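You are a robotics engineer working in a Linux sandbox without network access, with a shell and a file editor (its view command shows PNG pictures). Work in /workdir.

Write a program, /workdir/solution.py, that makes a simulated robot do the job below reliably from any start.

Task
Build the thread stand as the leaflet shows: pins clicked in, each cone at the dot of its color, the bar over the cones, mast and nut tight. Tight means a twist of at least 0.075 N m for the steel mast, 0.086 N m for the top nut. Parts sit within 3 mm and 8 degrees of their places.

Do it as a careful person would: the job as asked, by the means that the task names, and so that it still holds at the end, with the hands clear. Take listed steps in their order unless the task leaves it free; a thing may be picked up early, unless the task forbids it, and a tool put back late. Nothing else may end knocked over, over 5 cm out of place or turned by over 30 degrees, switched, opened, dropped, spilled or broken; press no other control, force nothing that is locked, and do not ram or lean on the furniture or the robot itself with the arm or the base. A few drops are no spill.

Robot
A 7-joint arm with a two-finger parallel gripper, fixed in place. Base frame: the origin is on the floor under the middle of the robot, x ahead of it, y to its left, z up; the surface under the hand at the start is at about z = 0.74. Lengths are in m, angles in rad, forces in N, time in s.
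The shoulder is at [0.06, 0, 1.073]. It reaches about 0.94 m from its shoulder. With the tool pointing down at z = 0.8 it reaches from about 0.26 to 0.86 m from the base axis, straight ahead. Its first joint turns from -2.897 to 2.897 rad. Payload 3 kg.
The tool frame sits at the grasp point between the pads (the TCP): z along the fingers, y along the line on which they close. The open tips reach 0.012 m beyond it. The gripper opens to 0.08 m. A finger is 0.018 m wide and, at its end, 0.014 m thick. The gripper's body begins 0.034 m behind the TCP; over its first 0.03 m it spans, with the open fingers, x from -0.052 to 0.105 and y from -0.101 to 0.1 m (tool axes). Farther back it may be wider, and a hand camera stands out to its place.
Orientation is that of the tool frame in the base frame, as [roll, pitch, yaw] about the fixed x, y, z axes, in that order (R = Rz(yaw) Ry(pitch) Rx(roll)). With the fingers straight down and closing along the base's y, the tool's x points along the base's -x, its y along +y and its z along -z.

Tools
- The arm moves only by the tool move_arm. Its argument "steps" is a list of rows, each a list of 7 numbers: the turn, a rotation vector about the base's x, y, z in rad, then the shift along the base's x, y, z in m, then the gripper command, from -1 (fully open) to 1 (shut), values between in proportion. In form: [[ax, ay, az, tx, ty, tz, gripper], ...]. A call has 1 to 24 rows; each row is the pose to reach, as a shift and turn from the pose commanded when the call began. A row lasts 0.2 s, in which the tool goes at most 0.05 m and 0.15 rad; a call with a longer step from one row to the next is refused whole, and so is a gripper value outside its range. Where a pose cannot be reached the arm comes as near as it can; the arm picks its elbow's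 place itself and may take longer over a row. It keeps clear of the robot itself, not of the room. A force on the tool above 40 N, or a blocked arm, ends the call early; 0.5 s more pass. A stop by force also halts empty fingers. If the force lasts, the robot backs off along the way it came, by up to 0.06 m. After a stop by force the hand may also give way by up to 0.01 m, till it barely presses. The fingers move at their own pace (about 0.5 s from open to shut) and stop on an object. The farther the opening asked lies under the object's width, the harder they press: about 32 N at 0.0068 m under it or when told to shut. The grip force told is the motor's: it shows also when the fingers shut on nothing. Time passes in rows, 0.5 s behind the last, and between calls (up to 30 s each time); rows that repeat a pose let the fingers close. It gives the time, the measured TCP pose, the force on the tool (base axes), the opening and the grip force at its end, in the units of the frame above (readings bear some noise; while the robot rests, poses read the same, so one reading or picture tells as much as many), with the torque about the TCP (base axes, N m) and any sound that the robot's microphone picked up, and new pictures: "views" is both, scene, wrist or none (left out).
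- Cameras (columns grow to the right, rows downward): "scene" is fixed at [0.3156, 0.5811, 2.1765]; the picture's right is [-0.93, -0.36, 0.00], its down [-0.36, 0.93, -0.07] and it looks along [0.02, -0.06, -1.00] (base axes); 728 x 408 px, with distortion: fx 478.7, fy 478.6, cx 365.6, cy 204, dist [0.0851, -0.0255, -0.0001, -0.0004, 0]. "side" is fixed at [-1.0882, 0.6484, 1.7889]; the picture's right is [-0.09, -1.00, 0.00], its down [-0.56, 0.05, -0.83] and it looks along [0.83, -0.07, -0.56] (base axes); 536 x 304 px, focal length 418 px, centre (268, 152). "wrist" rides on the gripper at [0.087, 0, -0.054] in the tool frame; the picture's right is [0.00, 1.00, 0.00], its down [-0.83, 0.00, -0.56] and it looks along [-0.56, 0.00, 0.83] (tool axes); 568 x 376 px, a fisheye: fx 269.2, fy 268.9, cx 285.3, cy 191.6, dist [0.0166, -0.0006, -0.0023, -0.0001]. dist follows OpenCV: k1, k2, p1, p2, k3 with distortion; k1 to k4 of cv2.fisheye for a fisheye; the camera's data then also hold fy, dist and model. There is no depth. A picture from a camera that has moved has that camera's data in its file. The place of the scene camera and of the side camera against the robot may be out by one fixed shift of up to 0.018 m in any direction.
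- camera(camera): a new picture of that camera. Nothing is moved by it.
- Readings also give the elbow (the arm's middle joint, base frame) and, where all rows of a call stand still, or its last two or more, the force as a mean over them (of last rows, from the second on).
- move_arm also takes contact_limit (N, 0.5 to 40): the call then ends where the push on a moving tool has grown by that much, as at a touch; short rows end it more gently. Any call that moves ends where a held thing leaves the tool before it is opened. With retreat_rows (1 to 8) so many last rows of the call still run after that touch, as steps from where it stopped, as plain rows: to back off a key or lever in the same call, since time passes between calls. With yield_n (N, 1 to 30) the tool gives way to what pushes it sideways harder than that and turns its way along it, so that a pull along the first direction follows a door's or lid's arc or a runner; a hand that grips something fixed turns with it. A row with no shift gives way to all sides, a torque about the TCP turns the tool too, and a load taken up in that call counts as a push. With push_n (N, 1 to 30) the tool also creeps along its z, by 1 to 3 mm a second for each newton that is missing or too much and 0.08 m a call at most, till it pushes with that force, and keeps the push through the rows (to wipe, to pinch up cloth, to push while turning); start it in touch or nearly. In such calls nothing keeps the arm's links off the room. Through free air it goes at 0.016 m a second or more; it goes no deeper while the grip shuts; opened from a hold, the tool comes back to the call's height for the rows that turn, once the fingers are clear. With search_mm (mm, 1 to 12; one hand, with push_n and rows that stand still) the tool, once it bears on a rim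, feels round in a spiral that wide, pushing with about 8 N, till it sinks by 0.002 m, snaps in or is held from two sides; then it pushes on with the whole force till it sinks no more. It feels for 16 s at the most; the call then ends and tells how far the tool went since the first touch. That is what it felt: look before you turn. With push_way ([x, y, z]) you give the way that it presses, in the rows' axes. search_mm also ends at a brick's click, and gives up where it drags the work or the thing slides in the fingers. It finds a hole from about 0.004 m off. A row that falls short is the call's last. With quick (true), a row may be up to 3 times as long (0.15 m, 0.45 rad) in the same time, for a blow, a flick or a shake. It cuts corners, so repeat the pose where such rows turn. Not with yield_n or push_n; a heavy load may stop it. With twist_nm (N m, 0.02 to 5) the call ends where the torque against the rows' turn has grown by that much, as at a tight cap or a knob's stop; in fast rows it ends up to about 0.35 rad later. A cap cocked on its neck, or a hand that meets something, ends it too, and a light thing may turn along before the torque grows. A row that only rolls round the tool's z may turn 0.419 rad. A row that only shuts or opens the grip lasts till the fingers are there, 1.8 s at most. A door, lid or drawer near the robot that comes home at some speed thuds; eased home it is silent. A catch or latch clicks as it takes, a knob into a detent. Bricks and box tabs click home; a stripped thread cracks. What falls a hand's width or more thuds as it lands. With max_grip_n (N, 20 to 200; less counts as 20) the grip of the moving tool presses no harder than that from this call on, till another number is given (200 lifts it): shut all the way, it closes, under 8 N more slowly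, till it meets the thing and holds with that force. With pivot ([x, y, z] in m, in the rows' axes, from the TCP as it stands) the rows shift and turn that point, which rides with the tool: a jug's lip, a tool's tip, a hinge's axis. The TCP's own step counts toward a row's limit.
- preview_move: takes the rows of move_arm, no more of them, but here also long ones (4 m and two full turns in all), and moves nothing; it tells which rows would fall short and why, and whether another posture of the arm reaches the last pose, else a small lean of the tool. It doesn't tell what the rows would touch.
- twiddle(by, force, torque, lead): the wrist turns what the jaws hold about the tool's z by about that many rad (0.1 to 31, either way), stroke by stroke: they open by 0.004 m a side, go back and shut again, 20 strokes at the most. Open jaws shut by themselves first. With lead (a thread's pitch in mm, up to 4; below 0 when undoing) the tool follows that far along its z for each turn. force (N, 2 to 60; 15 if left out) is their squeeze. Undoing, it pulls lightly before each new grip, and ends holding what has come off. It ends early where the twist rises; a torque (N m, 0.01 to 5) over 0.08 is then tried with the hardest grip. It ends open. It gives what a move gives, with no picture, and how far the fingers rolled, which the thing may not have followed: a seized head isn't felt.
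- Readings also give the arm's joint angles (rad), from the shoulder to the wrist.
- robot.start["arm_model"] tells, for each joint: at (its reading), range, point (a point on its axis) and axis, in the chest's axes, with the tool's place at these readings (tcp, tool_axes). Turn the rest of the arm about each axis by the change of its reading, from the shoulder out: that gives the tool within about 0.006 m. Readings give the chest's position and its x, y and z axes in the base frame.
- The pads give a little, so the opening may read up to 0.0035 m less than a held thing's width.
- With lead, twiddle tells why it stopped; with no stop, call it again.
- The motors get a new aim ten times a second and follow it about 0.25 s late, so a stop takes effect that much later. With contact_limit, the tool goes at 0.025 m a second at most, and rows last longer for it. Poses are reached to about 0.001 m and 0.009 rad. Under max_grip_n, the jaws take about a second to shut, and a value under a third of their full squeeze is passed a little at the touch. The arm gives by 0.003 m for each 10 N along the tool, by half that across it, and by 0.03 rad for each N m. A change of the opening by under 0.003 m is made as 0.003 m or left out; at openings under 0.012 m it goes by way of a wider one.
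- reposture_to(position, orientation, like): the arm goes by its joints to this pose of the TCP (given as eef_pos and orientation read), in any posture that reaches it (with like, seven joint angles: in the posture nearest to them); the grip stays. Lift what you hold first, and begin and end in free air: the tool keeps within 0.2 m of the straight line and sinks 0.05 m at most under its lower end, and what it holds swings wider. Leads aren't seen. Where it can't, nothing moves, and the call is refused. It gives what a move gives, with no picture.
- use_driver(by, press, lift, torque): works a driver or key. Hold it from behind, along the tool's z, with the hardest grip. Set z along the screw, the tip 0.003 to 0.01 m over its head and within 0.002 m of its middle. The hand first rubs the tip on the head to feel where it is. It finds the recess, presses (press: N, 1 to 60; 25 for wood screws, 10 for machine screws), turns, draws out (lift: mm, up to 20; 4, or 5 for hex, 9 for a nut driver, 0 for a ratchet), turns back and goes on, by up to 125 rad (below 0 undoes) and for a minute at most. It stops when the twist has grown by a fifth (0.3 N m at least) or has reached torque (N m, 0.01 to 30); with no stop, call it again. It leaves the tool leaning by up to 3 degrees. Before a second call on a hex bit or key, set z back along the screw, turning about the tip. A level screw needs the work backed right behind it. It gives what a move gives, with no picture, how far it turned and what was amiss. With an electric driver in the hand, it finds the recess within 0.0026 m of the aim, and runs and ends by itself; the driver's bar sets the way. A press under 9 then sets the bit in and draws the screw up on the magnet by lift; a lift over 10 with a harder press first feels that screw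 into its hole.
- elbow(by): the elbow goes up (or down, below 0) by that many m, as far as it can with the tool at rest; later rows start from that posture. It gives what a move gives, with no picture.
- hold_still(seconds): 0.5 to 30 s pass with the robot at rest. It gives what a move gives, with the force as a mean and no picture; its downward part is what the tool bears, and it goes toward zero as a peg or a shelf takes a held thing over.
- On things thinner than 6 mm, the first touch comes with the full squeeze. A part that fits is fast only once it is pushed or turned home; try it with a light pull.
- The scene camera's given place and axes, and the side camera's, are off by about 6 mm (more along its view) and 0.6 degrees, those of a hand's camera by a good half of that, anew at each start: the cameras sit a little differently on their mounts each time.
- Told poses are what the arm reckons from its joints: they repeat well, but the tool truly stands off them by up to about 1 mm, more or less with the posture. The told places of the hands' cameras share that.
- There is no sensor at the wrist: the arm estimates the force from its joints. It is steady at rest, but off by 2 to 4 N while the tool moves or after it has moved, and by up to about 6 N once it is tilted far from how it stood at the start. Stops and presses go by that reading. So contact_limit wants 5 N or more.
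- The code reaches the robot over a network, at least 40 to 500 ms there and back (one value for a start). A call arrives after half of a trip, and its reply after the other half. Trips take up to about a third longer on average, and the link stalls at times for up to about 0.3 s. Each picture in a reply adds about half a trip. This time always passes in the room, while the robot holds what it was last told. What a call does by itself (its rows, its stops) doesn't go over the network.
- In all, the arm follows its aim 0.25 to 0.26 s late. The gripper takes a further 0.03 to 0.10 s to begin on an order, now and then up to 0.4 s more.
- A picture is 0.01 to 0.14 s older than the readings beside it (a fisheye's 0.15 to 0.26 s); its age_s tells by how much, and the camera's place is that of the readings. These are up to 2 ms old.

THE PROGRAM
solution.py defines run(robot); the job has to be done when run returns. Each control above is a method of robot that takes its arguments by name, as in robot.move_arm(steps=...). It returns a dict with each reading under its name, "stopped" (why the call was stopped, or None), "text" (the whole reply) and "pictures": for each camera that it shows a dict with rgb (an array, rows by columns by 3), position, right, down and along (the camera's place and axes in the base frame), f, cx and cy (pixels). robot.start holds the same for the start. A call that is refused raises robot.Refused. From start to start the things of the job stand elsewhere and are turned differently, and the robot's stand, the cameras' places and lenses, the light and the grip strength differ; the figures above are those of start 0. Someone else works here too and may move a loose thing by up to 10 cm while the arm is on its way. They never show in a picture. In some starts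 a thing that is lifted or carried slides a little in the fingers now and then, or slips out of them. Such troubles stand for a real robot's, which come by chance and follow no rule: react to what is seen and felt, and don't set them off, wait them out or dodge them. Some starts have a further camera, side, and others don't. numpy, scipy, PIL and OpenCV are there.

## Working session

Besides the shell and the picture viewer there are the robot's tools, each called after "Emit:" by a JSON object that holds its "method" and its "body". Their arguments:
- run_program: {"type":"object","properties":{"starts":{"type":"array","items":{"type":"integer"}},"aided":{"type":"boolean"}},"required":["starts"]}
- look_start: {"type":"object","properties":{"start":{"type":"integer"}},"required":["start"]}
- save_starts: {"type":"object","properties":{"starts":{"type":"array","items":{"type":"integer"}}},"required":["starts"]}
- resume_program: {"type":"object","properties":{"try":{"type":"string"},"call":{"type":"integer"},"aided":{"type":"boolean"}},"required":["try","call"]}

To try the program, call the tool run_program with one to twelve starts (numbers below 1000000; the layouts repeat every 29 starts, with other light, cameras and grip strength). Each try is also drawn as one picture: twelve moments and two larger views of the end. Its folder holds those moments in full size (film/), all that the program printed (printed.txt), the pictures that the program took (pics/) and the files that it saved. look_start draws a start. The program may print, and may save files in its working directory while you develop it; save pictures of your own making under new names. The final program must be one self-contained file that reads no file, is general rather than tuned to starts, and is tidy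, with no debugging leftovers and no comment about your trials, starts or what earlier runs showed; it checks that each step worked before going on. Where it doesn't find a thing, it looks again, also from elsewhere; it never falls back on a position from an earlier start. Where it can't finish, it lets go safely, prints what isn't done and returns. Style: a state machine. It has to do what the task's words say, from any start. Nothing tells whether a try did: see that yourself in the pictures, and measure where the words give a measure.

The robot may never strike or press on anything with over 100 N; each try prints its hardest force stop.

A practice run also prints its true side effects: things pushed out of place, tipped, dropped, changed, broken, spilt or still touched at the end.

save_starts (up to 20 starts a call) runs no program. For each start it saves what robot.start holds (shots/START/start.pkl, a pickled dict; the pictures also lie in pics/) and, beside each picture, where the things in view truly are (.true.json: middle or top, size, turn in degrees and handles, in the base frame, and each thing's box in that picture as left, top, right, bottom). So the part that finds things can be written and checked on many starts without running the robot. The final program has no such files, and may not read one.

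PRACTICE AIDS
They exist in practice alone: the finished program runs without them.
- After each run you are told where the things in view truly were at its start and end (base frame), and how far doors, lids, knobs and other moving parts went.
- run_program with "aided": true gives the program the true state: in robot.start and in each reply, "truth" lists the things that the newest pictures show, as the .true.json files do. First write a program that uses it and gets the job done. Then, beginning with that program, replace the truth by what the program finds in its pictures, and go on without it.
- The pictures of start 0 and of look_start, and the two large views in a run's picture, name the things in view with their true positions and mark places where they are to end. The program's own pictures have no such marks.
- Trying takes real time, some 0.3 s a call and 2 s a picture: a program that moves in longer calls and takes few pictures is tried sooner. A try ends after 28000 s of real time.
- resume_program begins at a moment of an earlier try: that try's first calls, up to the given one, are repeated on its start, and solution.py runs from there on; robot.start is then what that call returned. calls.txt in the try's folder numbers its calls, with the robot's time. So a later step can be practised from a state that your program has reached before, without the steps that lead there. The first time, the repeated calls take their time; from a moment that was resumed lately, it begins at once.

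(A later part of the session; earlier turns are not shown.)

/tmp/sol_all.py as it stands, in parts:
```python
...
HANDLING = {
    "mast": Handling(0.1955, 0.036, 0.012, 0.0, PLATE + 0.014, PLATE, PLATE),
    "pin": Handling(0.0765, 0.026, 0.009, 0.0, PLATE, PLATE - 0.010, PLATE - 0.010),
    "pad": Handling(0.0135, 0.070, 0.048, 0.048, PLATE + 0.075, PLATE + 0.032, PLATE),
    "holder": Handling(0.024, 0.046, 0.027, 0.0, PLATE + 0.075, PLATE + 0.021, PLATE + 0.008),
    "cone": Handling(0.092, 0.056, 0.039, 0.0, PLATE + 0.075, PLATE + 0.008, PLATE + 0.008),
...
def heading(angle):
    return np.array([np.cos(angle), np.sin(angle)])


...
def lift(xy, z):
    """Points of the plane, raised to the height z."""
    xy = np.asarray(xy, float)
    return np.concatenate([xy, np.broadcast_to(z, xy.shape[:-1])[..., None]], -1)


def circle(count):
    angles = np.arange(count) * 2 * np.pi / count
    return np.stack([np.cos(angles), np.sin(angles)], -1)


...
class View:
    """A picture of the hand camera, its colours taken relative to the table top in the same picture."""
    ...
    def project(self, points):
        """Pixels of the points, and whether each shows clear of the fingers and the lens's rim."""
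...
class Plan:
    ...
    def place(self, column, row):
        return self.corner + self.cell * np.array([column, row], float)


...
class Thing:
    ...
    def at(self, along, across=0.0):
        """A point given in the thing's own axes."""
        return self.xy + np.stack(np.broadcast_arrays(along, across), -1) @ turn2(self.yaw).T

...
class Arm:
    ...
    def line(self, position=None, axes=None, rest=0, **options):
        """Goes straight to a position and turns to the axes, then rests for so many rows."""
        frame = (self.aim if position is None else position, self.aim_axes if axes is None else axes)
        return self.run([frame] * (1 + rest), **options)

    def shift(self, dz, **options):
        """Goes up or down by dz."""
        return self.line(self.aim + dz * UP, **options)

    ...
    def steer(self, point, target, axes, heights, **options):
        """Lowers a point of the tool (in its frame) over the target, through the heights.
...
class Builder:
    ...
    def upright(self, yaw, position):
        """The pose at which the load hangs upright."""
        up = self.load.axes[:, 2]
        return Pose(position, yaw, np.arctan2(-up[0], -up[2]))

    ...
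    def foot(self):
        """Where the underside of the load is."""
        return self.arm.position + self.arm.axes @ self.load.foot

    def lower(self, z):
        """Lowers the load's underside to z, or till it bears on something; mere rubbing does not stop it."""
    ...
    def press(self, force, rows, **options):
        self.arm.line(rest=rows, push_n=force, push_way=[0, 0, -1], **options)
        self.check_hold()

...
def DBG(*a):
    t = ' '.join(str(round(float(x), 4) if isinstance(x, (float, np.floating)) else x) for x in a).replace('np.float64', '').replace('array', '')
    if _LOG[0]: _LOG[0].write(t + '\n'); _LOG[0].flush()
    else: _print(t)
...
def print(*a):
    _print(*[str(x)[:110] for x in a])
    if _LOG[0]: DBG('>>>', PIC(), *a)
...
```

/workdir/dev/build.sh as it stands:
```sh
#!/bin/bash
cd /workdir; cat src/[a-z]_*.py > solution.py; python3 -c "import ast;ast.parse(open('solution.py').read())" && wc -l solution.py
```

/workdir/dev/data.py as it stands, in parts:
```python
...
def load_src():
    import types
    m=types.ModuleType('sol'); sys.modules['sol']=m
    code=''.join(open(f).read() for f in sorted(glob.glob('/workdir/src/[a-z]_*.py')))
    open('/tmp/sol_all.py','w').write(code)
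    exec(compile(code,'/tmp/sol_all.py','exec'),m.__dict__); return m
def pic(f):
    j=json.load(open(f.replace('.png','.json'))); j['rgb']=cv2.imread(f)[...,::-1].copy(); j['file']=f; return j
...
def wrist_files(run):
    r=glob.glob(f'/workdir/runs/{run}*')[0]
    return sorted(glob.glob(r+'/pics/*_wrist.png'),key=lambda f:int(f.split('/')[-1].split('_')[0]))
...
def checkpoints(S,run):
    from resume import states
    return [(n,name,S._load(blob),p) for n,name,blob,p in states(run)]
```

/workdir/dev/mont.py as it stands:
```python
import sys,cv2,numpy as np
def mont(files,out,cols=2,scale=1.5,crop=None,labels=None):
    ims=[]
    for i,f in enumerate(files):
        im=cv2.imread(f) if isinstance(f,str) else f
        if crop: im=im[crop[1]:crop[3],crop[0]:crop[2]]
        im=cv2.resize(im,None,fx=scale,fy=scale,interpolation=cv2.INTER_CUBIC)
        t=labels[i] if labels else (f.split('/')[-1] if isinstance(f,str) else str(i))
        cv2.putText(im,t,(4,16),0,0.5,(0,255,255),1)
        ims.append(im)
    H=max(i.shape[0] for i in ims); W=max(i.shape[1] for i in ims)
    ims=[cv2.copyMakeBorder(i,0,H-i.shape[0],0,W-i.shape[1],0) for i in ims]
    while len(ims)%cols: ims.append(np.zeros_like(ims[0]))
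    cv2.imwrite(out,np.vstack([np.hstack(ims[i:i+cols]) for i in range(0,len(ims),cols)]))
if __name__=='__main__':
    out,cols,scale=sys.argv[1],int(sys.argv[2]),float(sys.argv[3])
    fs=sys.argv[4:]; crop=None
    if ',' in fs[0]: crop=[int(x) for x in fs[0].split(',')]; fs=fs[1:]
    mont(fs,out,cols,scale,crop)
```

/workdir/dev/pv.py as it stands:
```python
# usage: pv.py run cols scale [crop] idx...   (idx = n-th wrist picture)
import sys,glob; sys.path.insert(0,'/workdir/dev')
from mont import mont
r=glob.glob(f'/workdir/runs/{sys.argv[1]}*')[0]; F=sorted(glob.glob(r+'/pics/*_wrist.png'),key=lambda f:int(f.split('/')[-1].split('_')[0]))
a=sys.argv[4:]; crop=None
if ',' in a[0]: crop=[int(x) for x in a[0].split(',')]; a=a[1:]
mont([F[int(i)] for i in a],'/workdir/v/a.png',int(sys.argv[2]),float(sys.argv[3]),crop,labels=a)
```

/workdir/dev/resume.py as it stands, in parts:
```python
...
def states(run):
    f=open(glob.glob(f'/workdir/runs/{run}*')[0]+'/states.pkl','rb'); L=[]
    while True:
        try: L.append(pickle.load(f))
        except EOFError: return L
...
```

```bash
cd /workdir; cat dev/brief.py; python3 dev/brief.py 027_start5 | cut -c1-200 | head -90
```

```text
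# usage: brief.py RUNPREFIX... : the noteworthy lines of debug.txt
import sys,glob,re
for pre in sys.argv[1:]:
  for r in sorted(glob.glob(f'/workdir/runs/{pre}*')):
    print('---',r.split('/')[-1]); job=''; shown=False; lastjob=None; n=0
    for l in open(r+'/debug.txt'):
        l=l.rstrip()
        if l.startswith('=='):
            job=l; shown=' None ' in l
            if shown: print(job[3:90])
            continue
        if 'held thing left' in l and 'pad' in job and l.strip().startswith('!!'): continue
        if re.match(r'\s*(>>>|!!|search|lost|\*\* (?!unwo)|touch|dragged|there False)',l) or 'skew' in l and abs(float(l.split()[-1]))>2.5:
            if not shown and job: print(job[3:70]); shown=True
            n=n+1 if job==lastjob else 0; lastjob=job
            if n<9 or "built" in l or "Not done" in l: print("  ",l.strip()[:115])
            last=l
--- 027_start5
pin 0.055 from [0.22 0.71] r 0.73 tilt -30 merit 0.71 rel -118 -> -
   search [0.59 0.33 1.8 ] None
   >>> c107/p39 fit: the pin did not go down to its place
   !! 108 move_arm pop None
   search [-4.14 -1.35 -0.8 ] None
   >>> c119/p39 set_down: the pin could not be set down
   ** steer 3 c126/p39 [-1.2, 0.0, 1.4] stopped in row 2: the force on the tool changed by as much as was asked; the c
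   ** steer 3 c127/p39 [-1.0, 0.1, 1.3] stopped in row 2: the force on the tool changed by as much as was asked; the c
   search [-3.16 -1.75  6.6 ] None
   >>> c130/p39 set_down: the pin could not be set down
   >>> c200/p39 Not done: 3 x pin, 4 x pad, 4 x holder, 4 x cone, 1 x bar, 1 x nut
```

```bash
cd /workdir && sed -n 1,60p runs/027_start5/debug.txt | cut -c1-220; grep -o 'start.*' /dev/null; python3 dev/pv.py 027_start5 3 0.8 33 34 35 36 37 38 39
```

```text
mount [ 2.76 -4.18 -1.07] [ 0.15 -0.28  0.14] views 19 az [-1.17 93.37]
survey c22/p19 base(0.347,0.487,-45) rack(0.180,0.745,140) leaf(0.536,0.609,310) bar(0.196,0.437,146) pin(0.248,0.689,140) pin(0.216,0.715,140) pin(0.184,0.742,140) pin(0.152,0.769,140) mast(0.112,0.802,140) cone(0.444,0
== mast 0.0 from [0.11 0.8 ] r 0.80 tilt 12 merit 0.70 rel 14 -> 15 
  rod 0.75
  seen [-0.46  0.09]
  there True c27/p22
  at [-0.57  0.66 -0.5 ] swivel -4
  grip 0.0119 34.9 c33/p23
  base 8 [-0.14 -0.3   0.09]
  arrive c36/p24 0.0119
  base 6 [-0.19  0.3   0.09]
  over [0.45 0.15 2.5 ] swivel 2
  lowered [ 0.06  0.64 -8.7 ]
  quarter 4.9993 None
  twiddle 0.9508 19.373 None None
  twiddle 0.9508 3.927 None the twist at the wrist rose to the torque asked for
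  base 8 [ 0.22  0.2  -0.04]
  rod stands 0.687
  done c56/p26 254.1 
== pin -0.055 from [0.25 0.69] r 0.71 tilt -30 merit 0.72 rel -115 -> 10 
  rod 0.65
  seen [-0.07 -0.91]
  there True c61/p29
  at [-0.56 -0.35  0.2 ] swivel -22
  grip 0.0084 34.7 c67/p30
  base 8 [ 0.26  0.05 -0.01]
  arrive c70/p31 0.0084
  base 6 [-0.25  0.03 -0.01]
  over [ 0.32 -0.05  2.2 ] swivel -13
  lowered [ 0.12 -0.25 -5.3 ]
  press 25 snap 0.2003
  base 7 [-0.09 -0.3   0.08]
  rod stands 0.5803
  done c83/p33 318.9 
== pin 0.055 from [0.22 0.71] r 0.73 tilt -30 merit 0.71 rel -118 -> -39 
  rod 0.6
  seen [ 0.04 -1.16]
  there True c88/p36
  at [0.39 0.11 0.1 ] swivel -18
  grip 0.008 34.3 c94/p37
  base 7 [ 0.05 -0.11 -0.01]
  arrive c97/p38 0.0073
  base 5 [0.26 0.48 0.02]
  over [0.72 0.1  3.2 ] swivel -12
  lowered [ 0.12 -0.    3.  ]
  search [0.59 0.33 1.8 ] None
>>> c107/p39 fit: the pin did not go down to its place
   !! 108 move_arm pop None
  over [ 0.16 -0.66  2.8 ] swivel -18
  lowered [ 0.46 -0.26  1.4 ]
  search [-4.14 -1.35 -0.8 ] None
>>> c119/p39 set_down: the pin could not be set down
   ** steer 3 c126/p39 [-1.2, 0.0, 1.4] stopped in row 2: the force on the tool changed by as much as was asked; the commanded pos
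   ** steer 3 c127/p39 [-1.0, 0.1, 1.3] stopped in row 2: the force on the tool changed by as much as was asked; the commanded pos
  over [0.07 0.58 8.8 ] swivel -17
  lowered [0.21 0.93 8.8 ]
  search [-3.16 -1.75  6.6 ] None
>>> c130/p39 set_down: the pin could not be set down
  over [0.36 0.38 6.3 ] swivel -17
  lowered [0.29 0.32 6.2 ]
```

View /workdir/v/a.png

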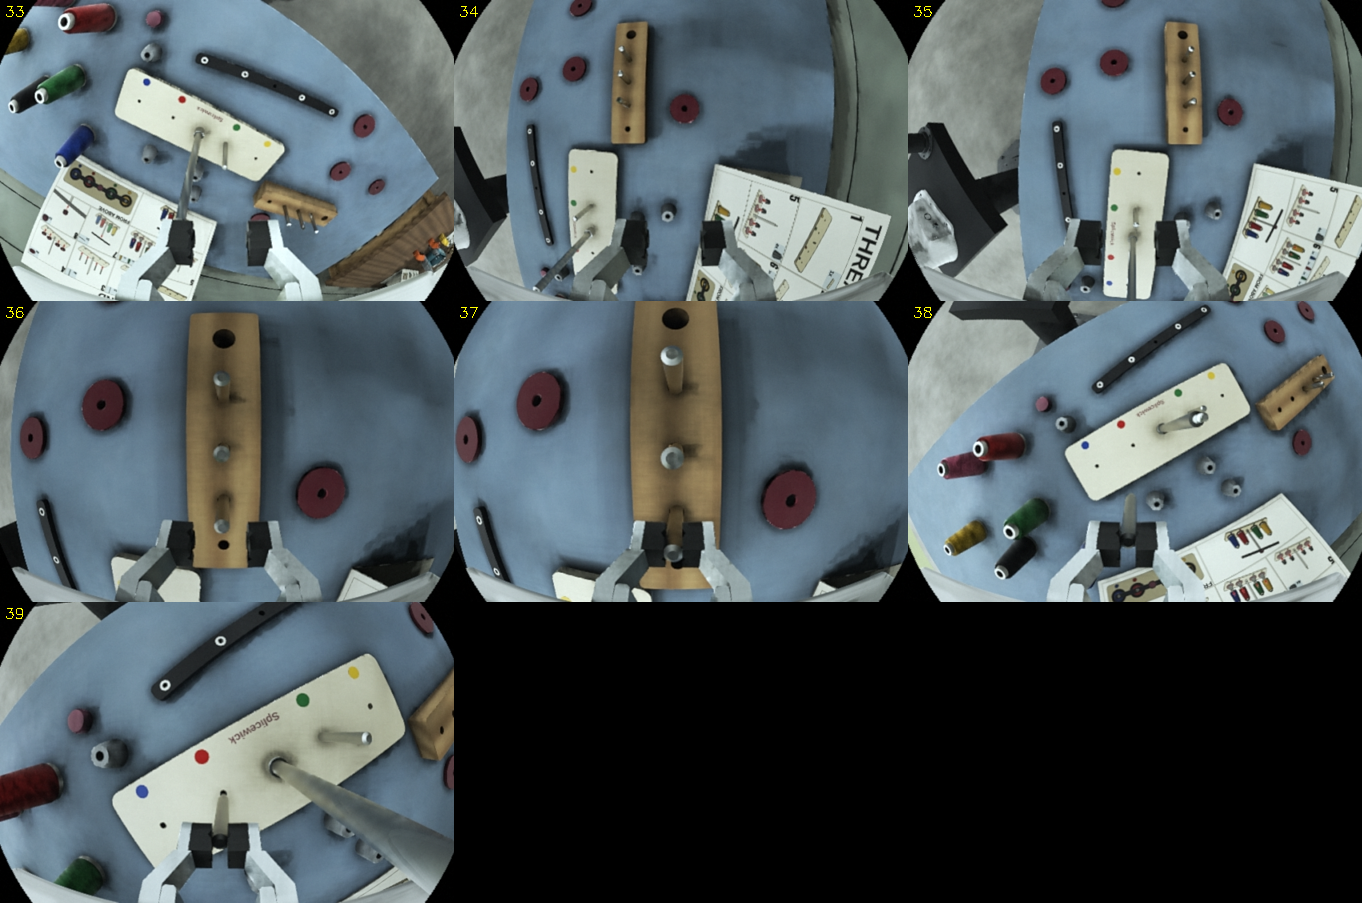

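```bash
cd /workdir && sed -n 94,110p runs/027_start5/calls.txt | cut -c1-200; python3 dev/brief.py 027_start2 027_start13 | cut -c1-130
```

```text
94 345.5 s move_arm
95 347.7 s move_arm
96 352.6 s move_arm
97 354.1 s move_arm
98 355.1 s elbow
99 358.6 s move_arm
100 359.9 s move_arm
101 361.0 s move_arm
102 362.1 s move_arm
103 363.1 s move_arm
104 364.2 s move_arm
105 365.3 s move_arm
106 382.4 s move_arm
107 383.4 s move_arm
108 398.7 s move_arm
109 399.5 s move_arm
110 404.4 s move_arm
--- 027_start2
pin 0.055 from [0.48 0.66] r 0.78 tilt 16 merit 0.71 rel 73 -> 52
   search [ 0.7  -0.85 -5.49] stopped in row 4: it sank and bears again, or is held from two sides; the commanded pose
pad -0.125 from [0.14 0.59] r 0.60 tilt 0 merit 0.95 rel 28 -> 45
   >>> c229/p74 pick: the pad slipped out of the fingers
   ** unwind [ 1.45  0.6  -0.01  2.02  0.02  0.52 -0.49]
pad 0.125 from [0.24 0.54] r 0.57 tilt 8 merit 0.85 rel 69 -> -32
   >>> c300/p106 fit: the pad slipped out of the fingers
   ** unwind [ 1.    0.68 -0.55  1.97  0.54  0.5   0.24]
holder 0.125 from [0.66 0.39] r 0.71 tilt -25 merit 0.69 rel -63 ->
   search [ 0.83 -1.61  0.  ] None
   >>> c397/p145 fit: the holder did not go down to its place
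   ** unwind [0.39 1.06 0.15 1.15 0.26 1.18 0.88]
holder 0.125 from [0.66 0.39] r 0.71 tilt -25 merit 0.67 rel -63 ->
   search [ 6.55  1.17 -1.  ] None
   >>> c457/p170 fit: the holder did not go down to its place
   ** unwind [ 0.65  1.09 -0.26  1.13  0.63  1.26  0.74]
holder 0.125 from [0.66 0.39] r 0.71 tilt -25 merit 0.67 rel -63 ->
   search [ 0.65  6.06 -0.5 ] None
   >>> c523/p197 fit: the holder did not go down to its place
   ** steer 2 c530/p197 [1.0, -0.5, 0.4] stopped in row 2: the force on the tool changed by as much as was asked; the 
   ** steer 2 c531/p197 [0.5, -0.3, 0.9] stopped in row 2: the force on the tool changed by as much as was asked; the 
   >>> c532/p197 set_down: the holder could not be set down
   ** steer 2 c538/p197 [2.3, -0.4, 1.7] stopped in row 2: the force on the tool changed by as much as was asked; the 
   >>> c577/p197 Not done: 2 x holder, 4 x cone, 1 x bar, 1 x nut
--- 027_start13
pin -0.055 from [0.3  0.72] r 0.76 tilt -16 merit 0.72 rel 89 -> 43
   ** steer 2 c73/p32 [0.4, 1.6, 2.5] stopped in row 2: the force on the tool changed by as much as was asked; the com
   ** steer 2 c74/p32 [-0.3, 1.9, 2.8] stopped in row 2: the force on the tool changed by as much as was asked; the co
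   search [3.03 0.72 6.11] stopped in row 4: it sank and bears again, or is held from two sides; the commanded pose is
   >>> c77/p32 fit: the pin did not go down to its place
   search [  1.09  -2.93 -19.5 ] stopped in row 4: it sank and bears again, or is held from two sides; the commanded p
   ** unwind [ 1.12  0.98  0.28  1.15 -0.59  1.11 -1.22]
pad None from [0.51 0.75] r 0.87 tilt -35 merit 0.38 rel 161 -> 131 [0.37 0.52]
cone None from [0.75 0.26] r 0.74 tilt -12 merit -0.36 rel 80 -> 84 [0.78 0.2 ]
cone None from [0.58 0.14] r 0.54 tilt 0 merit -0.84 rel 24 -> 22 [0.56 0.17]
holder -0.055 from [0.62 0.1 ] r 0.57 tilt -4 merit 0.34 rel -10 ->
   >>> c452/p138 choose: the hand has no room to take a holder to its place
   ** unwind [ 0.85  0.12 -0.29  1.98  0.03  1.04 -1.13]
   >>> c473/p155 choose: the hand has no room to take a holder to its place
   ** unwind [ 1.42  0.63  0.23  1.05 -0.14  1.47  0.06]
   >>> c495/p174 choose: the hand has no room to take a holder to its place
   ** unwind [ 1.72  0.64 -0.25  1.03  0.15  1.49 -0.06]
   >>> c513/p189 choose: the hand has no room to take a holder to its place
   ** unwind [ 1.73  0.64 -0.27  1.03  0.16  1.49 -0.06]
   >>> c533/p206 choose: the hand has no room to take a holder to its place
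   >>> c596/p257 Not done: 1 x holder, 4 x cone, 1 x bar, 1 x nut
```

```bash
cd /workdir && sed -n '/== pad -0.125/,/c532/p' runs/027_start2/debug.txt | grep -v "^survey" | cut -c1-130 | grep -vE "base [0-9]|redness|unwo" | head -100
```

```text
== pad -0.125 from [0.14 0.59] r 0.60 tilt 0 merit 0.95 rel 28 -> 45 
  seen [-0.42  0.44]
  there True c220/p73
  at [-0.2   0.39 -0.6 ] swivel 1
   !! 225 move_arm None stopped in row 2: the held thing left the tool; the commanded pose is now the measured one
  grip 0.0462 4.1 c227/p74
>>> c229/p74 pick: the pad slipped out of the fingers
   ** unwind [ 1.45  0.6  -0.01  2.02  0.02  0.52 -0.49]
== pad -0.125 from [0.14 0.59] r 0.60 tilt 0 merit 0.95 rel 28 -> 45 
  seen [-0.28  0.35]
  there True c256/p96
  at [ 0.16 -0.48 -0.1 ] swivel 8
   !! 261 move_arm None stopped in row 3: the held thing left the tool; the commanded pose is now the measured one
  grip 0.0486 3.4 c263/p97
  arrive c266/p98 0.0483
  felt 6373 0
  over [-0.03  0.13  1.8 ] swivel 13
  lowered [ -0.03  -0.27 -42.3 ]
  sits [-1.08  0.48]
  done c277/p100 770.7 
== pad 0.125 from [0.24 0.54] r 0.57 tilt 8 merit 0.85 rel 69 -> -32 
  seen [-0.57 -1.06]
  there True c281/p103
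  at [ 0.26  0.31 -0.04] swivel 7
   !! 286 move_arm None stopped in row 2: the held thing left the tool; the commanded pose is now the measured one
  grip 0.0477 2.2 c288/p104
  arrive c291/p105 0.0477
  felt 4960 0
  over [0.35 0.42 3.1 ] swivel 23
>>> c300/p106 fit: the pad slipped out of the fingers
   ** unwind [ 1.    0.68 -0.55  1.97  0.54  0.5   0.24]
  sits [0.87 0.67]
  sits [0.92 0.66]
  sits [1.28 0.36]
  sits [0.81 0.29]
  sits [0.56 0.32]
  sits [0.65 0.5 ]
  sits [0.56 1.01]
== holder -0.055 from [0.56 0.55] r 0.75 tilt -8 merit 0.64 rel -48 -> 131 
  seen [0.42 0.21]
  there True c329/p128
  at [-0.02  0.58 -0.1 ] swivel 2
  grip 0.0267 31.8 c335/p129
  arrive c338/p130 0.0267
  over [-0.39 -0.27  3.1 ] swivel -3
  lowered [  0.51  -0.27 -54.2 ]
  holder [0.81 0.79 0.71] [0.11 0.11 0.13]
  done c349/p132 970.1 
== holder -0.125 from [0.35 0.28] r 0.40 tilt -12 merit 0.91 rel 46 -> 45 
  seen [-0.32 -0.05]
  there True c354/p135
  at [ 0.79 -0.08  0.1 ] swivel -5
  grip 0.0273 32.0 c360/p136
  arrive c363/p137 0.0273
  over [-0.83  0.23  2.1 ] swivel -12
  lowered [ -0.53   0.33 -53.9 ]
  holder [0.82 0.7  0.79] [0.1 0.1 0.1]
  done c374/p139 1026.4 
== holder 0.125 from [0.66 0.39] r 0.71 tilt -25 merit 0.69 rel -63 -> -52 
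  seen [ 0.71 -0.06]
  there True c378/p142
  at [ 0.02 -0.2  -0.1 ] swivel -9
  grip 0.0276 31.7 c384/p143
  arrive c386/p144 0.0276
  over [-0.31 -0.06  2.9 ] swivel -5
  lowered [0.39 0.34 0.  ]
  search [ 0.83 -1.61  0.  ] None
>>> c397/p145 fit: the holder did not go down to its place
  over [-0.57  0.37  1.4 ] swivel -9
  lowered [-0.47  0.27  0.7 ]
   ** unwind [0.39 1.06 0.15 1.15 0.26 1.18 0.88]
== holder 0.125 from [0.66 0.39] r 0.71 tilt -25 merit 0.67 rel -63 -> -52 
  seen [0.54 0.09]
  there True c438/p167
  at [ 0.14  0.26 -0.4 ] swivel 15
  grip 0.0276 31.7 c444/p168
  arrive c446/p169 0.0276
  over [-0.15  0.27  2.6 ] swivel 14
  lowered [-0.05 -0.33 -0.  ]
  search [ 6.55  1.17 -1.  ] None
>>> c457/p170 fit: the holder did not go down to its place
  over [-0.05  0.13  3.3 ] swivel 13
  lowered [ 0.72 -0.13  0.5 ]
   ** unwind [ 0.65  1.09 -0.26  1.13  0.63  1.26  0.74]
== holder 0.125 from [0.66 0.39] r 0.71 tilt -25 merit 0.67 rel -63 -> -52 
  seen [0.82 0.19]
  there True c500/p194
  at [ 0.17 -0.16  0.2 ] swivel 14
  grip 0.0273 32.0 c506/p195
  arrive c508/p196 0.0273
  over [-0.03  0.1   2.7 ] swivel 14
  lowered [0.17 0.4  0.3 ]
  search [ 0.65  6.06 -0.5 ] None
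>>> c523/p197 fit: the holder did not go down to its place
   ** steer 2 c530/p197 [1.0, -0.5, 0.4] stopped in row 2: the force on the tool changed by as much as was asked; the commanded po
   ** steer 2 c531/p197 [0.5, -0.3, 0.9] stopped in row 2: the force on the tool changed by as much as was asked; the commanded po
  over [-0.   -0.15 14.3 ] swivel 13
  lowered [-0.06 -0.18 14.3 ]
>>> c532/p197 set_down: the holder could not be set down
```

```bash
cd /workdir && sed -n '/== pin -0.055/,/c77/p' runs/027_start13/debug.txt | cut -c1-130 | head -20; grep -hE "^  (grip|arrive)" runs/027_start13/debug.txt | head -14 | tr '\n' ';'
```

```text
== pin -0.055 from [0.3  0.72] r 0.76 tilt -16 merit 0.72 rel 89 -> 43 
  rod 0.69
  seen [1.04 3.83]
  there True c59/p29
  at [ 0.58 -0.3  -0.1 ] swivel -14
  grip 0.0089 39.3 c65/p30
  base 8 [ 0.05 -0.04  0.05]
  arrive c68/p31 0.008
  base 6 [-0.45  0.25 -0.04]
   ** steer 2 c73/p32 [0.4, 1.6, 2.5] stopped in row 2: the force on the tool changed by as much as was asked; the commanded pos
   ** steer 2 c74/p32 [-0.3, 1.9, 2.8] stopped in row 2: the force on the tool changed by as much as was asked; the commanded pos
  over [ 0.7   0.93 12.  ] swivel -2
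  lowered [ 0.8   1.33 11.9 ]
  search [3.03 0.72 6.11] stopped in row 4: it sank and bears again, or is held from two sides; the commanded pose is now the meas
>>> c77/p32 fit: the pin did not go down to its place
== pin -0.055 from [0.3  0.72] r 0.76 tilt -16 merit 0.73 rel 89 -> 43 
  rod 0.66
  seen [0.13 3.69]
  there True c116/p52
  at [ 0.26 -0.34  0.  ] swivel 4
  grip 0.012 38.8 c32/p23;  arrive c35/p24 0.012;  grip 0.0089 39.3 c65/p30;  arrive c68/p31 0.008;  grip 0.0087 39.4 c122/p53;  arrive c125/p54 0.0087;  grip 0.0086 39.0 c148/p60;  arrive c151/p61 0.0082;  grip 0.0082 39.3 c174/p67;  arrive c177/p68 0.0089;  grip 0.0089 39.7 c200/p74;  arrive c203/p75 0.0087;  grip 0.0475 3.0 c227/p81;  arrive c230/p82 0.0475;
```

```bash
cd /workdir && cat dev/mont.py; python3 - <<'EOF'
import sys; sys.path.insert(0,'/workdir/dev')
from data import *
A=wrist_files('027_start13'); B=wrist_files('027_start2')
mont([A[29],A[30],A[31],A[32],B[142],B[143],B[144],B[145],B[194],B[195],B[196],B[197]],'/workdir/v/a.png',4,1.0,[130,130,440,376],labels='13:29 30 31 32 2:142 143 144 145 194 195 196 197'.split())
EOF
```

```text
import sys,cv2,numpy as np
def mont(files,out,cols=2,scale=1.5,crop=None,labels=None):
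    ims=[]
    for i,f in enumerate(files):
        im=cv2.imread(f) if isinstance(f,str) else f
        if crop: im=im[crop[1]:crop[3],crop[0]:crop[2]]
        im=cv2.resize(im,None,fx=scale,fy=scale,interpolation=cv2.INTER_CUBIC)
        t=labels[i] if labels else (f.split('/')[-1] if isinstance(f,str) else str(i))
        cv2.putText(im,t,(4,16),0,0.5,(0,255,255),1)
        ims.append(im)
    H=max(i.shape[0] for i in ims); W=max(i.shape[1] for i in ims)
    ims=[cv2.copyMakeBorder(i,0,H-i.shape[0],0,W-i.shape[1],0) for i in ims]
    while len(ims)%cols: ims.append(np.zeros_like(ims[0]))
    cv2.imwrite(out,np.vstack([np.hstack(ims[i:i+cols]) for i in range(0,len(ims),cols)]))
if __name__=='__main__':
    out,cols,scale=sys.argv[1],int(sys.argv[2]),float(sys.argv[3])
    fs=sys.argv[4:]; crop=None
    if ',' in fs[0]: crop=[int(x) for x in fs[0].split(',')]; fs=fs[1:]
    mont(fs,out,cols,scale,crop)
```

View /workdir/v/a.png

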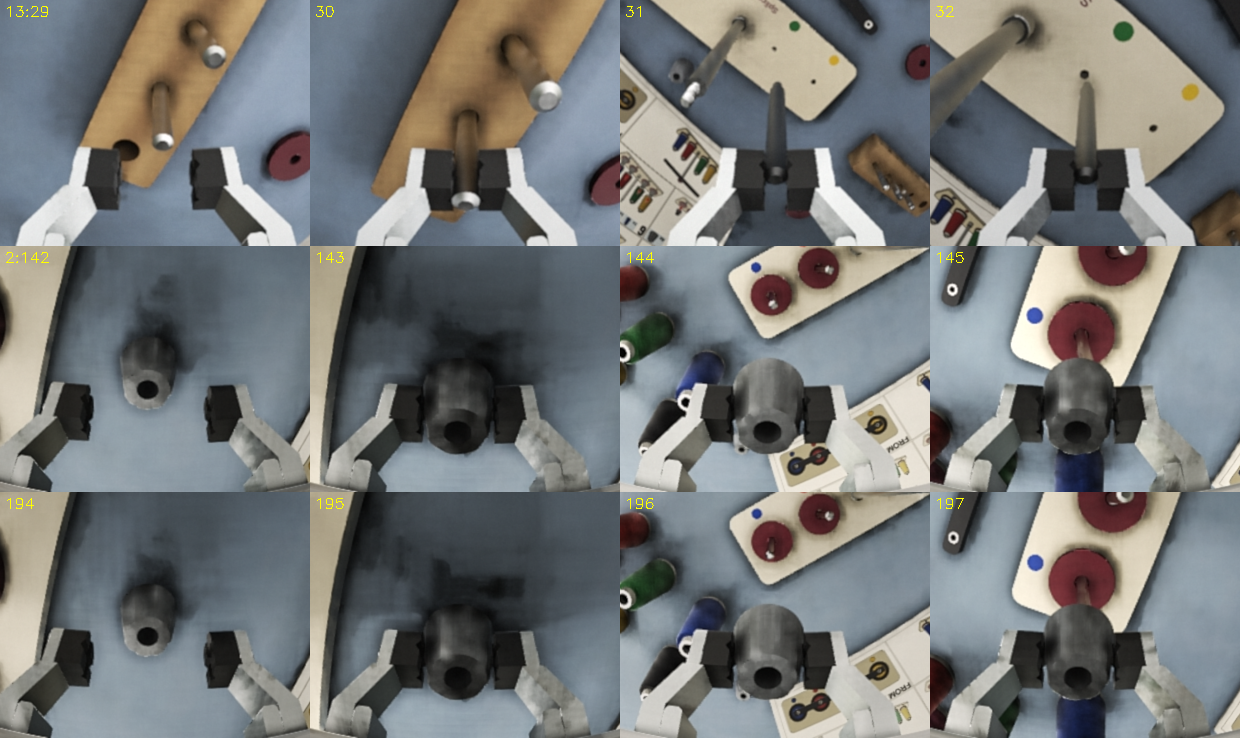

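```bash
cd /workdir && sed -n '/== pin 0.125/,/done/p;' runs/027_start2/debug.txt | cut -c1-130;  sed -n '/== pad 0.125/,$p;' runs/027_start2/debug.txt | grep -E "==|base [0-9]|^survey" | cut -c1-80 | head -32; python3 dev/pv.py 027_start2 3 0.8 105 106 144 145 169 170
```

```text
== pin 0.125 from [0.41 0.71] r 0.79 tilt 8 merit 0.90 rel 16 -> -22 
  rod 0.69
  seen [1.22 1.29]
  there True c142/p52
  at [-0.86  0.04  0.7 ] swivel -1
  grip 0.009 32.0 c148/p53
  base 5 [-0.08 -0.04 -0.05]
  arrive c151/p54 0.009
  base 3 [[-0.0, 0.3], [0.2, -0.0], [0.2, 0.2]]
  over [-0.15  0.46  2.2 ] swivel 11
  lowered [-0.05  0.1  -5.3 ]
  press 25 snap -0.1976
  base 4 [-0.5  -0.19 -0.02]
  rod stands 0.2409
  done c164/p56 479.1 
== pad 0.125 from [0.24 0.54] r 0.57 tilt 8 merit 0.85 rel 69 -> -32 
  base 4 [-0.17  0.38  0.1 ]
  base 1 [[0.0, -0.3]]
survey c324/p125 base(0.547,0.353,-47) rack(0.442,0.692,144) leaf(0.746,0.464,31
== holder -0.055 from [0.56 0.55] r 0.75 tilt -8 merit 0.64 rel -48 -> 131 
  base 4 [-0.01 -0.26 -0.06]
  base 3 [-0.32 -0.34  0.03]
  base 4 [0.21 0.45 0.04]
== holder -0.125 from [0.35 0.28] r 0.40 tilt -12 merit 0.91 rel 46 -> 45 
  base 4 [-0.06  0.2   0.06]
  base 2 [[-0.3, -0.1], [-0.2, -0.2]]
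  base 4 [0.18 0.02 0.02]
== holder 0.125 from [0.66 0.39] r 0.71 tilt -25 merit 0.69 rel -63 -> -52 
  base 4 [-0.04  0.07 -0.01]
  base 2 [[0.5, 0.3], [0.6, 0.2]]
survey c432/p164 base(0.547,0.353,-47) rack(0.443,0.689,144) leaf(0.747,0.465,31
== holder 0.125 from [0.66 0.39] r 0.71 tilt -25 merit 0.67 rel -63 -> -52 
  base 4 [-0.14  0.15  0.04]
  base 2 [[0.4, 0.0], [0.6, -0.0]]
survey c494/p191 base(0.547,0.353,-47) rack(0.442,0.690,144) leaf(0.746,0.466,31
== holder 0.125 from [0.66 0.39] r 0.71 tilt -25 merit 0.67 rel -63 -> -52 
  base 4 [-0.22  0.11 -0.01]
  base 2 [[0.5, 0.0], [0.6, -0.1]]
```

View /workdir/v/a.png

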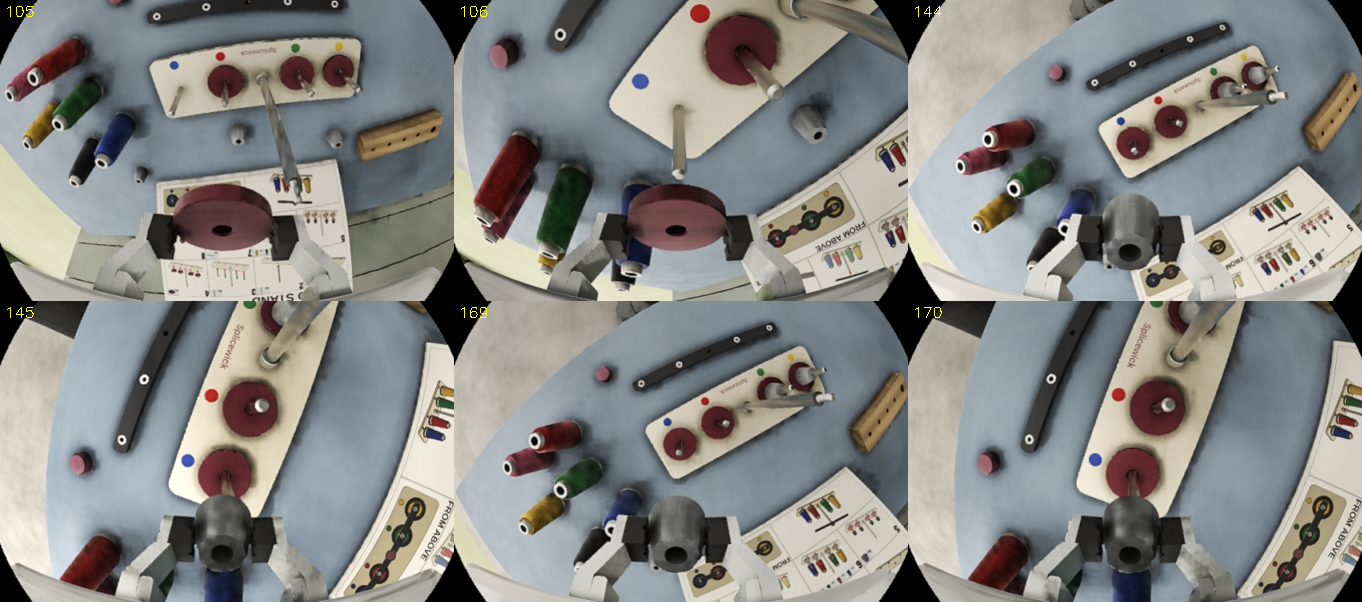

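```bash
cd /workdir && cat > /tmp/t2.py <<'EOF'
import sys,re; sys.path.insert(0,'/workdir/dev')
from data import *
S=load_src()
run=sys.argv[1]; F=wrist_files(run); C=checkpoints(S,run)
ims=[];labs=[]
for spec in sys.argv[2:]:
    i,x=spec.split(':'); i=int(i); x=float(x)
    b=[c for c in C if c[3]>=i][0][2]; v=S.View(pic(F[i]),b.scene.mount,b.scene.table)
    P=S.lift(np.tile(b.scene.base.at(x),(2,1)),np.array([S.PLATE,0.829])); px,_=v.project(P); c=px.mean(0).astype(int)
    im=cv2.imread(F[i]); K=4; x0=int(np.clip(c[0]-40,0,488)); y0=int(np.clip(c[1]-55,0,266))
    im=cv2.resize(im[y0:y0+110,x0:x0+80],None,fx=K,fy=K,interpolation=cv2.INTER_CUBIC)
    for z in (S.PLATE,0.829):
        q=v.project(S.lift(b.scene.base.at(x)+0.0045*S.circle(12),z))[0]
        for u in q: cv2.circle(im,((u-[x0,y0]+0.5)*K).astype(int).tolist(),1,(0,255,0),-1)
    ims.append(im); labs.append(spec)
mont(ims,'/workdir/v/a.png',4,1.0,labels=labs)
EOF
python3 /tmp/t2.py 027_start2 56:0.125 105:0.125 106:0.125 144:0.125 169:0.125 106:0.055 145:0.055 170:0.055
```

```text
(no output)
```

View /workdir/v/a.png

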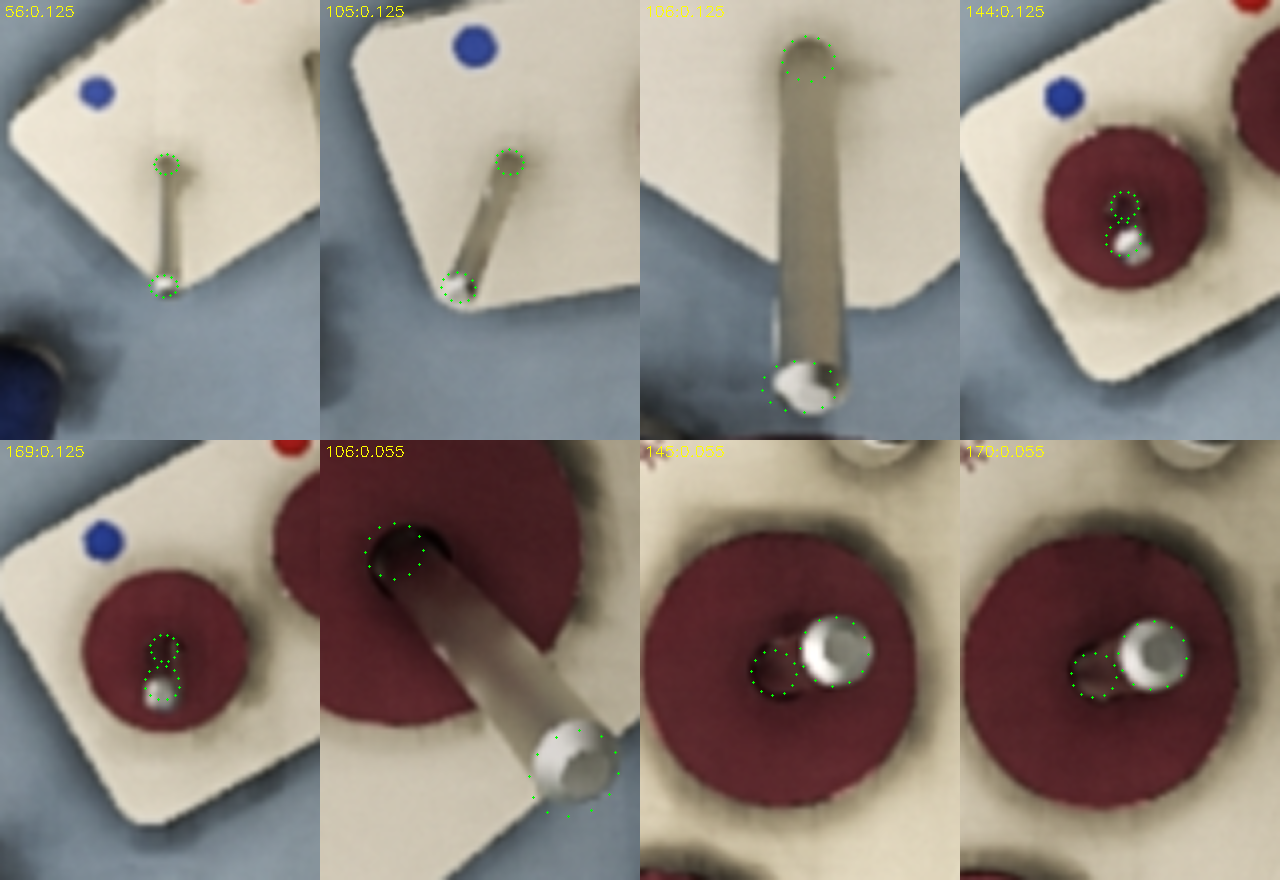

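```bash
cd /workdir && cat dev/resume.py; grep -A8 "== holder 0.125" runs/024_start2/debug.txt | cut -c1-110 | head -12; python3 - <<'EOF'
import sys; sys.path.insert(0,'/workdir/dev')
from resume import states
print([(n,name) for n,name,b,p in states('027_start2') if 370<n<400])
EOF
```

```text
# usage: resume.py RUN [CALL [STATE] [experiment.py]] : builds solution.py that goes on from that checkpoint
import sys,pickle,glob,base64,zlib,subprocess
def states(run):
    f=open(glob.glob(f'/workdir/runs/{run}*')[0]+'/states.pkl','rb'); L=[]
    while True:
        try: L.append(pickle.load(f))
        except EOFError: return L
if __name__=='__main__':
    L=states(sys.argv[1])
    if len(sys.argv)<3: print(' '.join(f'{n}:{s[:4]}' for n,s,_,_ in L)); sys.exit()
    c=int(sys.argv[2]); want=[a for a in sys.argv[3:] if a.isupper()]
    item=[x for x in L if x[0]<=c and (not want or x[1]==want[0])][-1]
    subprocess.run('/workdir/dev/build.sh')
    with open('/workdir/solution.py','a') as f:
        f.write('\n_RESUME = %r\n'%base64.b64encode(zlib.compress(pickle.dumps(item))))
        for a in sys.argv[3:]:
            if a.startswith('until='): f.write(f'_UNTIL = {a[6:]}\n')
            if a.endswith('.py'): f.write(open(a).read())
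    print('resume at call',item[0],item[1])
[(373, 'VERIFY'), (374, 'CHOOSE'), (374, 'INSPECT'), (377, 'PICK'), (385, 'CARRY'), (388, 'FIT'), (397, 'RECOVER'), (399, 'SET_DOWN')]
```

```bash
cd /workdir && cat > /tmp/x1.py <<'EOF'
def TR(b, tag, xy):
    b.arm.line(rest=1, views="both")
    for t in b.arm.reply.get('truth') or []:
        if np.linalg.norm(np.array(t['centre'][:2]) - xy) < 0.02 or t['name'].endswith('base'): DBG(tag, {k: v for k, v in t.items() if k not in ('box','size')})
    DBG(tag, 'foot', b.foot * 1e3, b.arm.reply['ft_force'])
def EXPERIMENT(b):
    xy = b.scene.base.at(b.job.station); DBG('station', xy * 1e3, b.scene.base.xy * 1e3, np.degrees(b.scene.base.yaw))
    TR(b, 'A', xy)
    h = HANDLING['holder']; axes = b.upright(b.job.place.yaw, b.job.place.position).axes
    b.arm.steer(b.load.foot, xy, axes, h.entry + np.array([0.020, 0.013, 0.008, 0.005, 0.0025]), contact_limit=7)
    b.lower(h.release)
    TR(b, 'B', xy)
    b.press(8, 3, search_mm=4); DBG(b.arm.reply['text'][-500:])
    TR(b, 'C', xy)
EOF
python3 dev/resume.py 027_start2 388 FIT /tmp/x1.py
```

```text
1990 solution.py
resume at call 388 FIT
```

Emit:
{"method": "resume_program", "body": {"try": "027_start2", "call": 388, "aided": true}}

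```text
start 2: the program ran to its end; ended at 1089 s after 11 calls; force stops 0; side effects: ts holder is still touched; picture: runs/028_start2/film.png
truly, at the start (base frame, m): thread stand base middle [0.547, 0.353, 0.754], turned -47.0 degrees; felt pad middle [0.243, 0.536, 0.744], turned -106.0 degrees; cone holder middle [0.558, 0.554, 0.756], turned -161.0 degrees; yellow thread cone middle [0.812, 0.039, 0.796], turned -148.0 degrees; felt pad middle [0.142, 0.591, 0.744], turned -143.0 degrees; cone holder middle [0.659, 0.39, 0.756], turned 114.0 degrees; green thread cone middle [0.72, 0.112, 0.796], turned -44.0 degrees; felt pad middle [0.284, 0.416, 0.744], turned 58.0 degrees; cone holder middle [0.35, 0.276, 0.756], turned 118.0 degrees; red thread cone middle [0.661, 0.061, 0.796], turned -32.0 degrees; felt pad middle [0.213, 0.706, 0.744], turned -158.0 degrees; cone holder middle [0.874, 0.271, 0.756], turned 75.0 degrees; blue thread cone middle [0.758, 0.196, 0.796], turned -95.0 degrees; thread guide bar middle [0.469, 0.272, 0.745], turned -50.0 degrees; spool pin middle [0.513, 0.632, 0.788], turned -37.0 degrees; spool pin middle [0.48, 0.658, 0.788], turned -37.0 degrees
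truly, at the end (base frame, m): thread stand base middle [0.547, 0.353, 0.754], turned -47.0 degrees; felt pad middle [0.632, 0.261, 0.758], turned 109.0 degrees; cone holder middle [0.51, 0.393, 0.778], turned 12.0 degrees; yellow thread cone middle [0.812, 0.039, 0.796], turned -148.0 degrees; felt pad middle [0.462, 0.445, 0.758], turned -163.0 degrees; cone holder middle [0.632, 0.261, 0.84], turned 116.0 degrees; green thread cone middle [0.72, 0.112, 0.796], turned -44.0 degrees; felt pad middle [0.509, 0.393, 0.758], turned 129.0 degrees; cone holder middle [0.462, 0.444, 0.778], turned 119.0 degrees; red thread cone middle [0.661, 0.061, 0.796], turned -32.0 degrees; felt pad middle [0.584, 0.313, 0.758], turned -167.0 degrees; cone holder middle [0.874, 0.271, 0.756], turned 75.0 degrees; blue thread cone middle [0.758, 0.196, 0.796], turned -95.0 degrees; thread guide bar middle [0.469, 0.272, 0.745], turned -50.0 degrees; spool pin middle [0.51, 0.393, 0.787], turned 96.0 degrees; spool pin middle [0.584, 0.313, 0.787], turned -86.0 degrees
```

```bash
cd /workdir && cut -c1-420 runs/028_start2/debug.txt
```

```text
station [631.66 261.45] [546.95 353.37] -47.3391
   ** c389/p1 spool pin [0.509, 0.393, 0.787] 0 [0.744, 0.829]
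   ** c389/p1 spool pin [0.584, 0.313, 0.787] 1 [0.744, 0.829]
A {'name': 'thread stand base', 'centre': [0.547, 0.353, 0.754], 'yaw': -47.0, 'tilt': 0, 'foot_top_z': [0.74, 0.768]}
A {'name': 'felt pad', 'centre': [0.632, 0.261, 0.758], 'yaw': 109.0, 'tilt': 0, 'foot_top_z': [0.754, 0.762]}
A {'name': 'cone holder', 'centre': [0.631, 0.261, 0.875], 'yaw': 117.0, 'tilt': 0, 'foot_top_z': [0.859, 0.891]}
A foot [631.45 261.51 858.9 ] [0.4, 0.7, -0.7]
B {'name': 'thread stand base', 'centre': [0.547, 0.353, 0.754], 'yaw': -47.0, 'tilt': 0, 'foot_top_z': [0.74, 0.768]}
B {'name': 'felt pad', 'centre': [0.632, 0.261, 0.758], 'yaw': 109.0, 'tilt': 0, 'foot_top_z': [0.754, 0.762]}
B {'name': 'cone holder', 'centre': [0.632, 0.262, 0.845], 'yaw': 116.0, 'tilt': 0, 'foot_top_z': [0.829, 0.861]}
B foot [631.99 261.67 828.8 ] [2.2, 0.5, -0.3]
   ** c398/p2 spool pin [0.51, 0.393, 0.787] 0 [0.744, 0.829]
   ** c398/p2 spool pin [0.584, 0.313, 0.787] 0 [0.744, 0.829]
force: [1.68, 0.29, 7.14]
moment: [-0.02, -0.28, -0.04]
gripper_width: 0.0276
grasp_force: 32.3
joint angles: [0.25, 0.693, 0.115, 1.613, 0.26, 1.157, 0.677]
elbow: [0.314, 0.0748, 1.2638]
joints allow a turn about the tool's z of: [1.571, -4.887]
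the tool went since the first touch: [0.0005, -0.0006, 0.0]
chest position: [-0.0002, -0.0001, 1.0728]
chest axes: [[1.0, -0.0001, 0.0003], [0.0001, 1.0, 0.0001], [-0.0003, -0.0001, 1.0]]
hardest press of base, trunk or arm so far: 44 N
stops so far: 1
C {'name': 'thread stand base', 'centre': [0.547, 0.353, 0.754], 'yaw': -47.0, 'tilt': 0, 'foot_top_z': [0.74, 0.768]}
C {'name': 'felt pad', 'centre': [0.632, 0.261, 0.758], 'yaw': 109.0, 'tilt': 0, 'foot_top_z': [0.754, 0.762]}
C {'name': 'cone holder', 'centre': [0.632, 0.261, 0.84], 'yaw': 116.0, 'tilt': 1, 'foot_top_z': [0.823, 0.856]}
C foot [631.94 260.37 823.7 ] [0.7, 1.8, 0.8]
```

```bash
cd /workdir && cat > /tmp/x1.py <<'EOF'
def TR(b, tag, xy):
    b.arm.line(rest=1, views="both")
    for t in b.arm.reply.get('truth') or []:
        if np.linalg.norm(np.array(t['centre'][:2]) - xy) < 0.02 and 'pad' not in t['name']: DBG(tag, [v for k, v in t.items() if k not in ('box','size')])
    DBG(tag, 'foot', b.foot * 1e3, b.arm.reply['ft_force'])
def EXPERIMENT(b):
    xy = b.scene.base.at(b.job.station); DBG('station', xy * 1e3)
    h = HANDLING['holder']; axes = b.upright(b.job.place.yaw, b.job.place.position).axes
    back = -heading(b.job.place.yaw)
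    b.arm.line(b.arm.aim + lift(0.04 * back, 0.0)); TR(b, 'A', xy); b.arm.line(b.arm.aim - lift(0.04 * back, 0.0))
    for d in [np.zeros(2), *(0.002 * circle(6))]:
        b.arm.steer(b.load.foot, xy + d, axes, h.entry + np.array([0.008, 0.005, 0.0025]), contact_limit=7)
        b.lower(h.entry - 0.008)
        DBG('peck', d * 1e3, (b.foot - lift(xy, h.entry)) * 1e3, b.arm.reply['ft_force'])
        b.arm.shift(h.entry + 0.008 - b.foot[2], step=0.01)
    b.arm.shift(0.02); b.arm.line(b.arm.aim + lift(0.04 * back, 0.0)); TR(b, 'A', xy); b.arm.line(b.arm.aim - lift(0.04 * back, 0.0))
    b.arm.steer(b.load.foot, xy, axes, h.entry + np.array([0.020, 0.013, 0.008, 0.005, 0.0025]), contact_limit=7)
    b.lower(h.entry - 0.008)
    TR(b, 'B', xy)
    b.press(8, 3, search_mm=4); DBG(b.arm.reply['text'][:330].replace('\n', ' | '), b.arm.reply['stopped'], b.foot * 1e3)
    TR(b, 'C', xy)
EOF
python3 dev/resume.py 027_start2 388 FIT /tmp/x1.py
```

```text
1990 solution.py
resume at call 388 FIT
```

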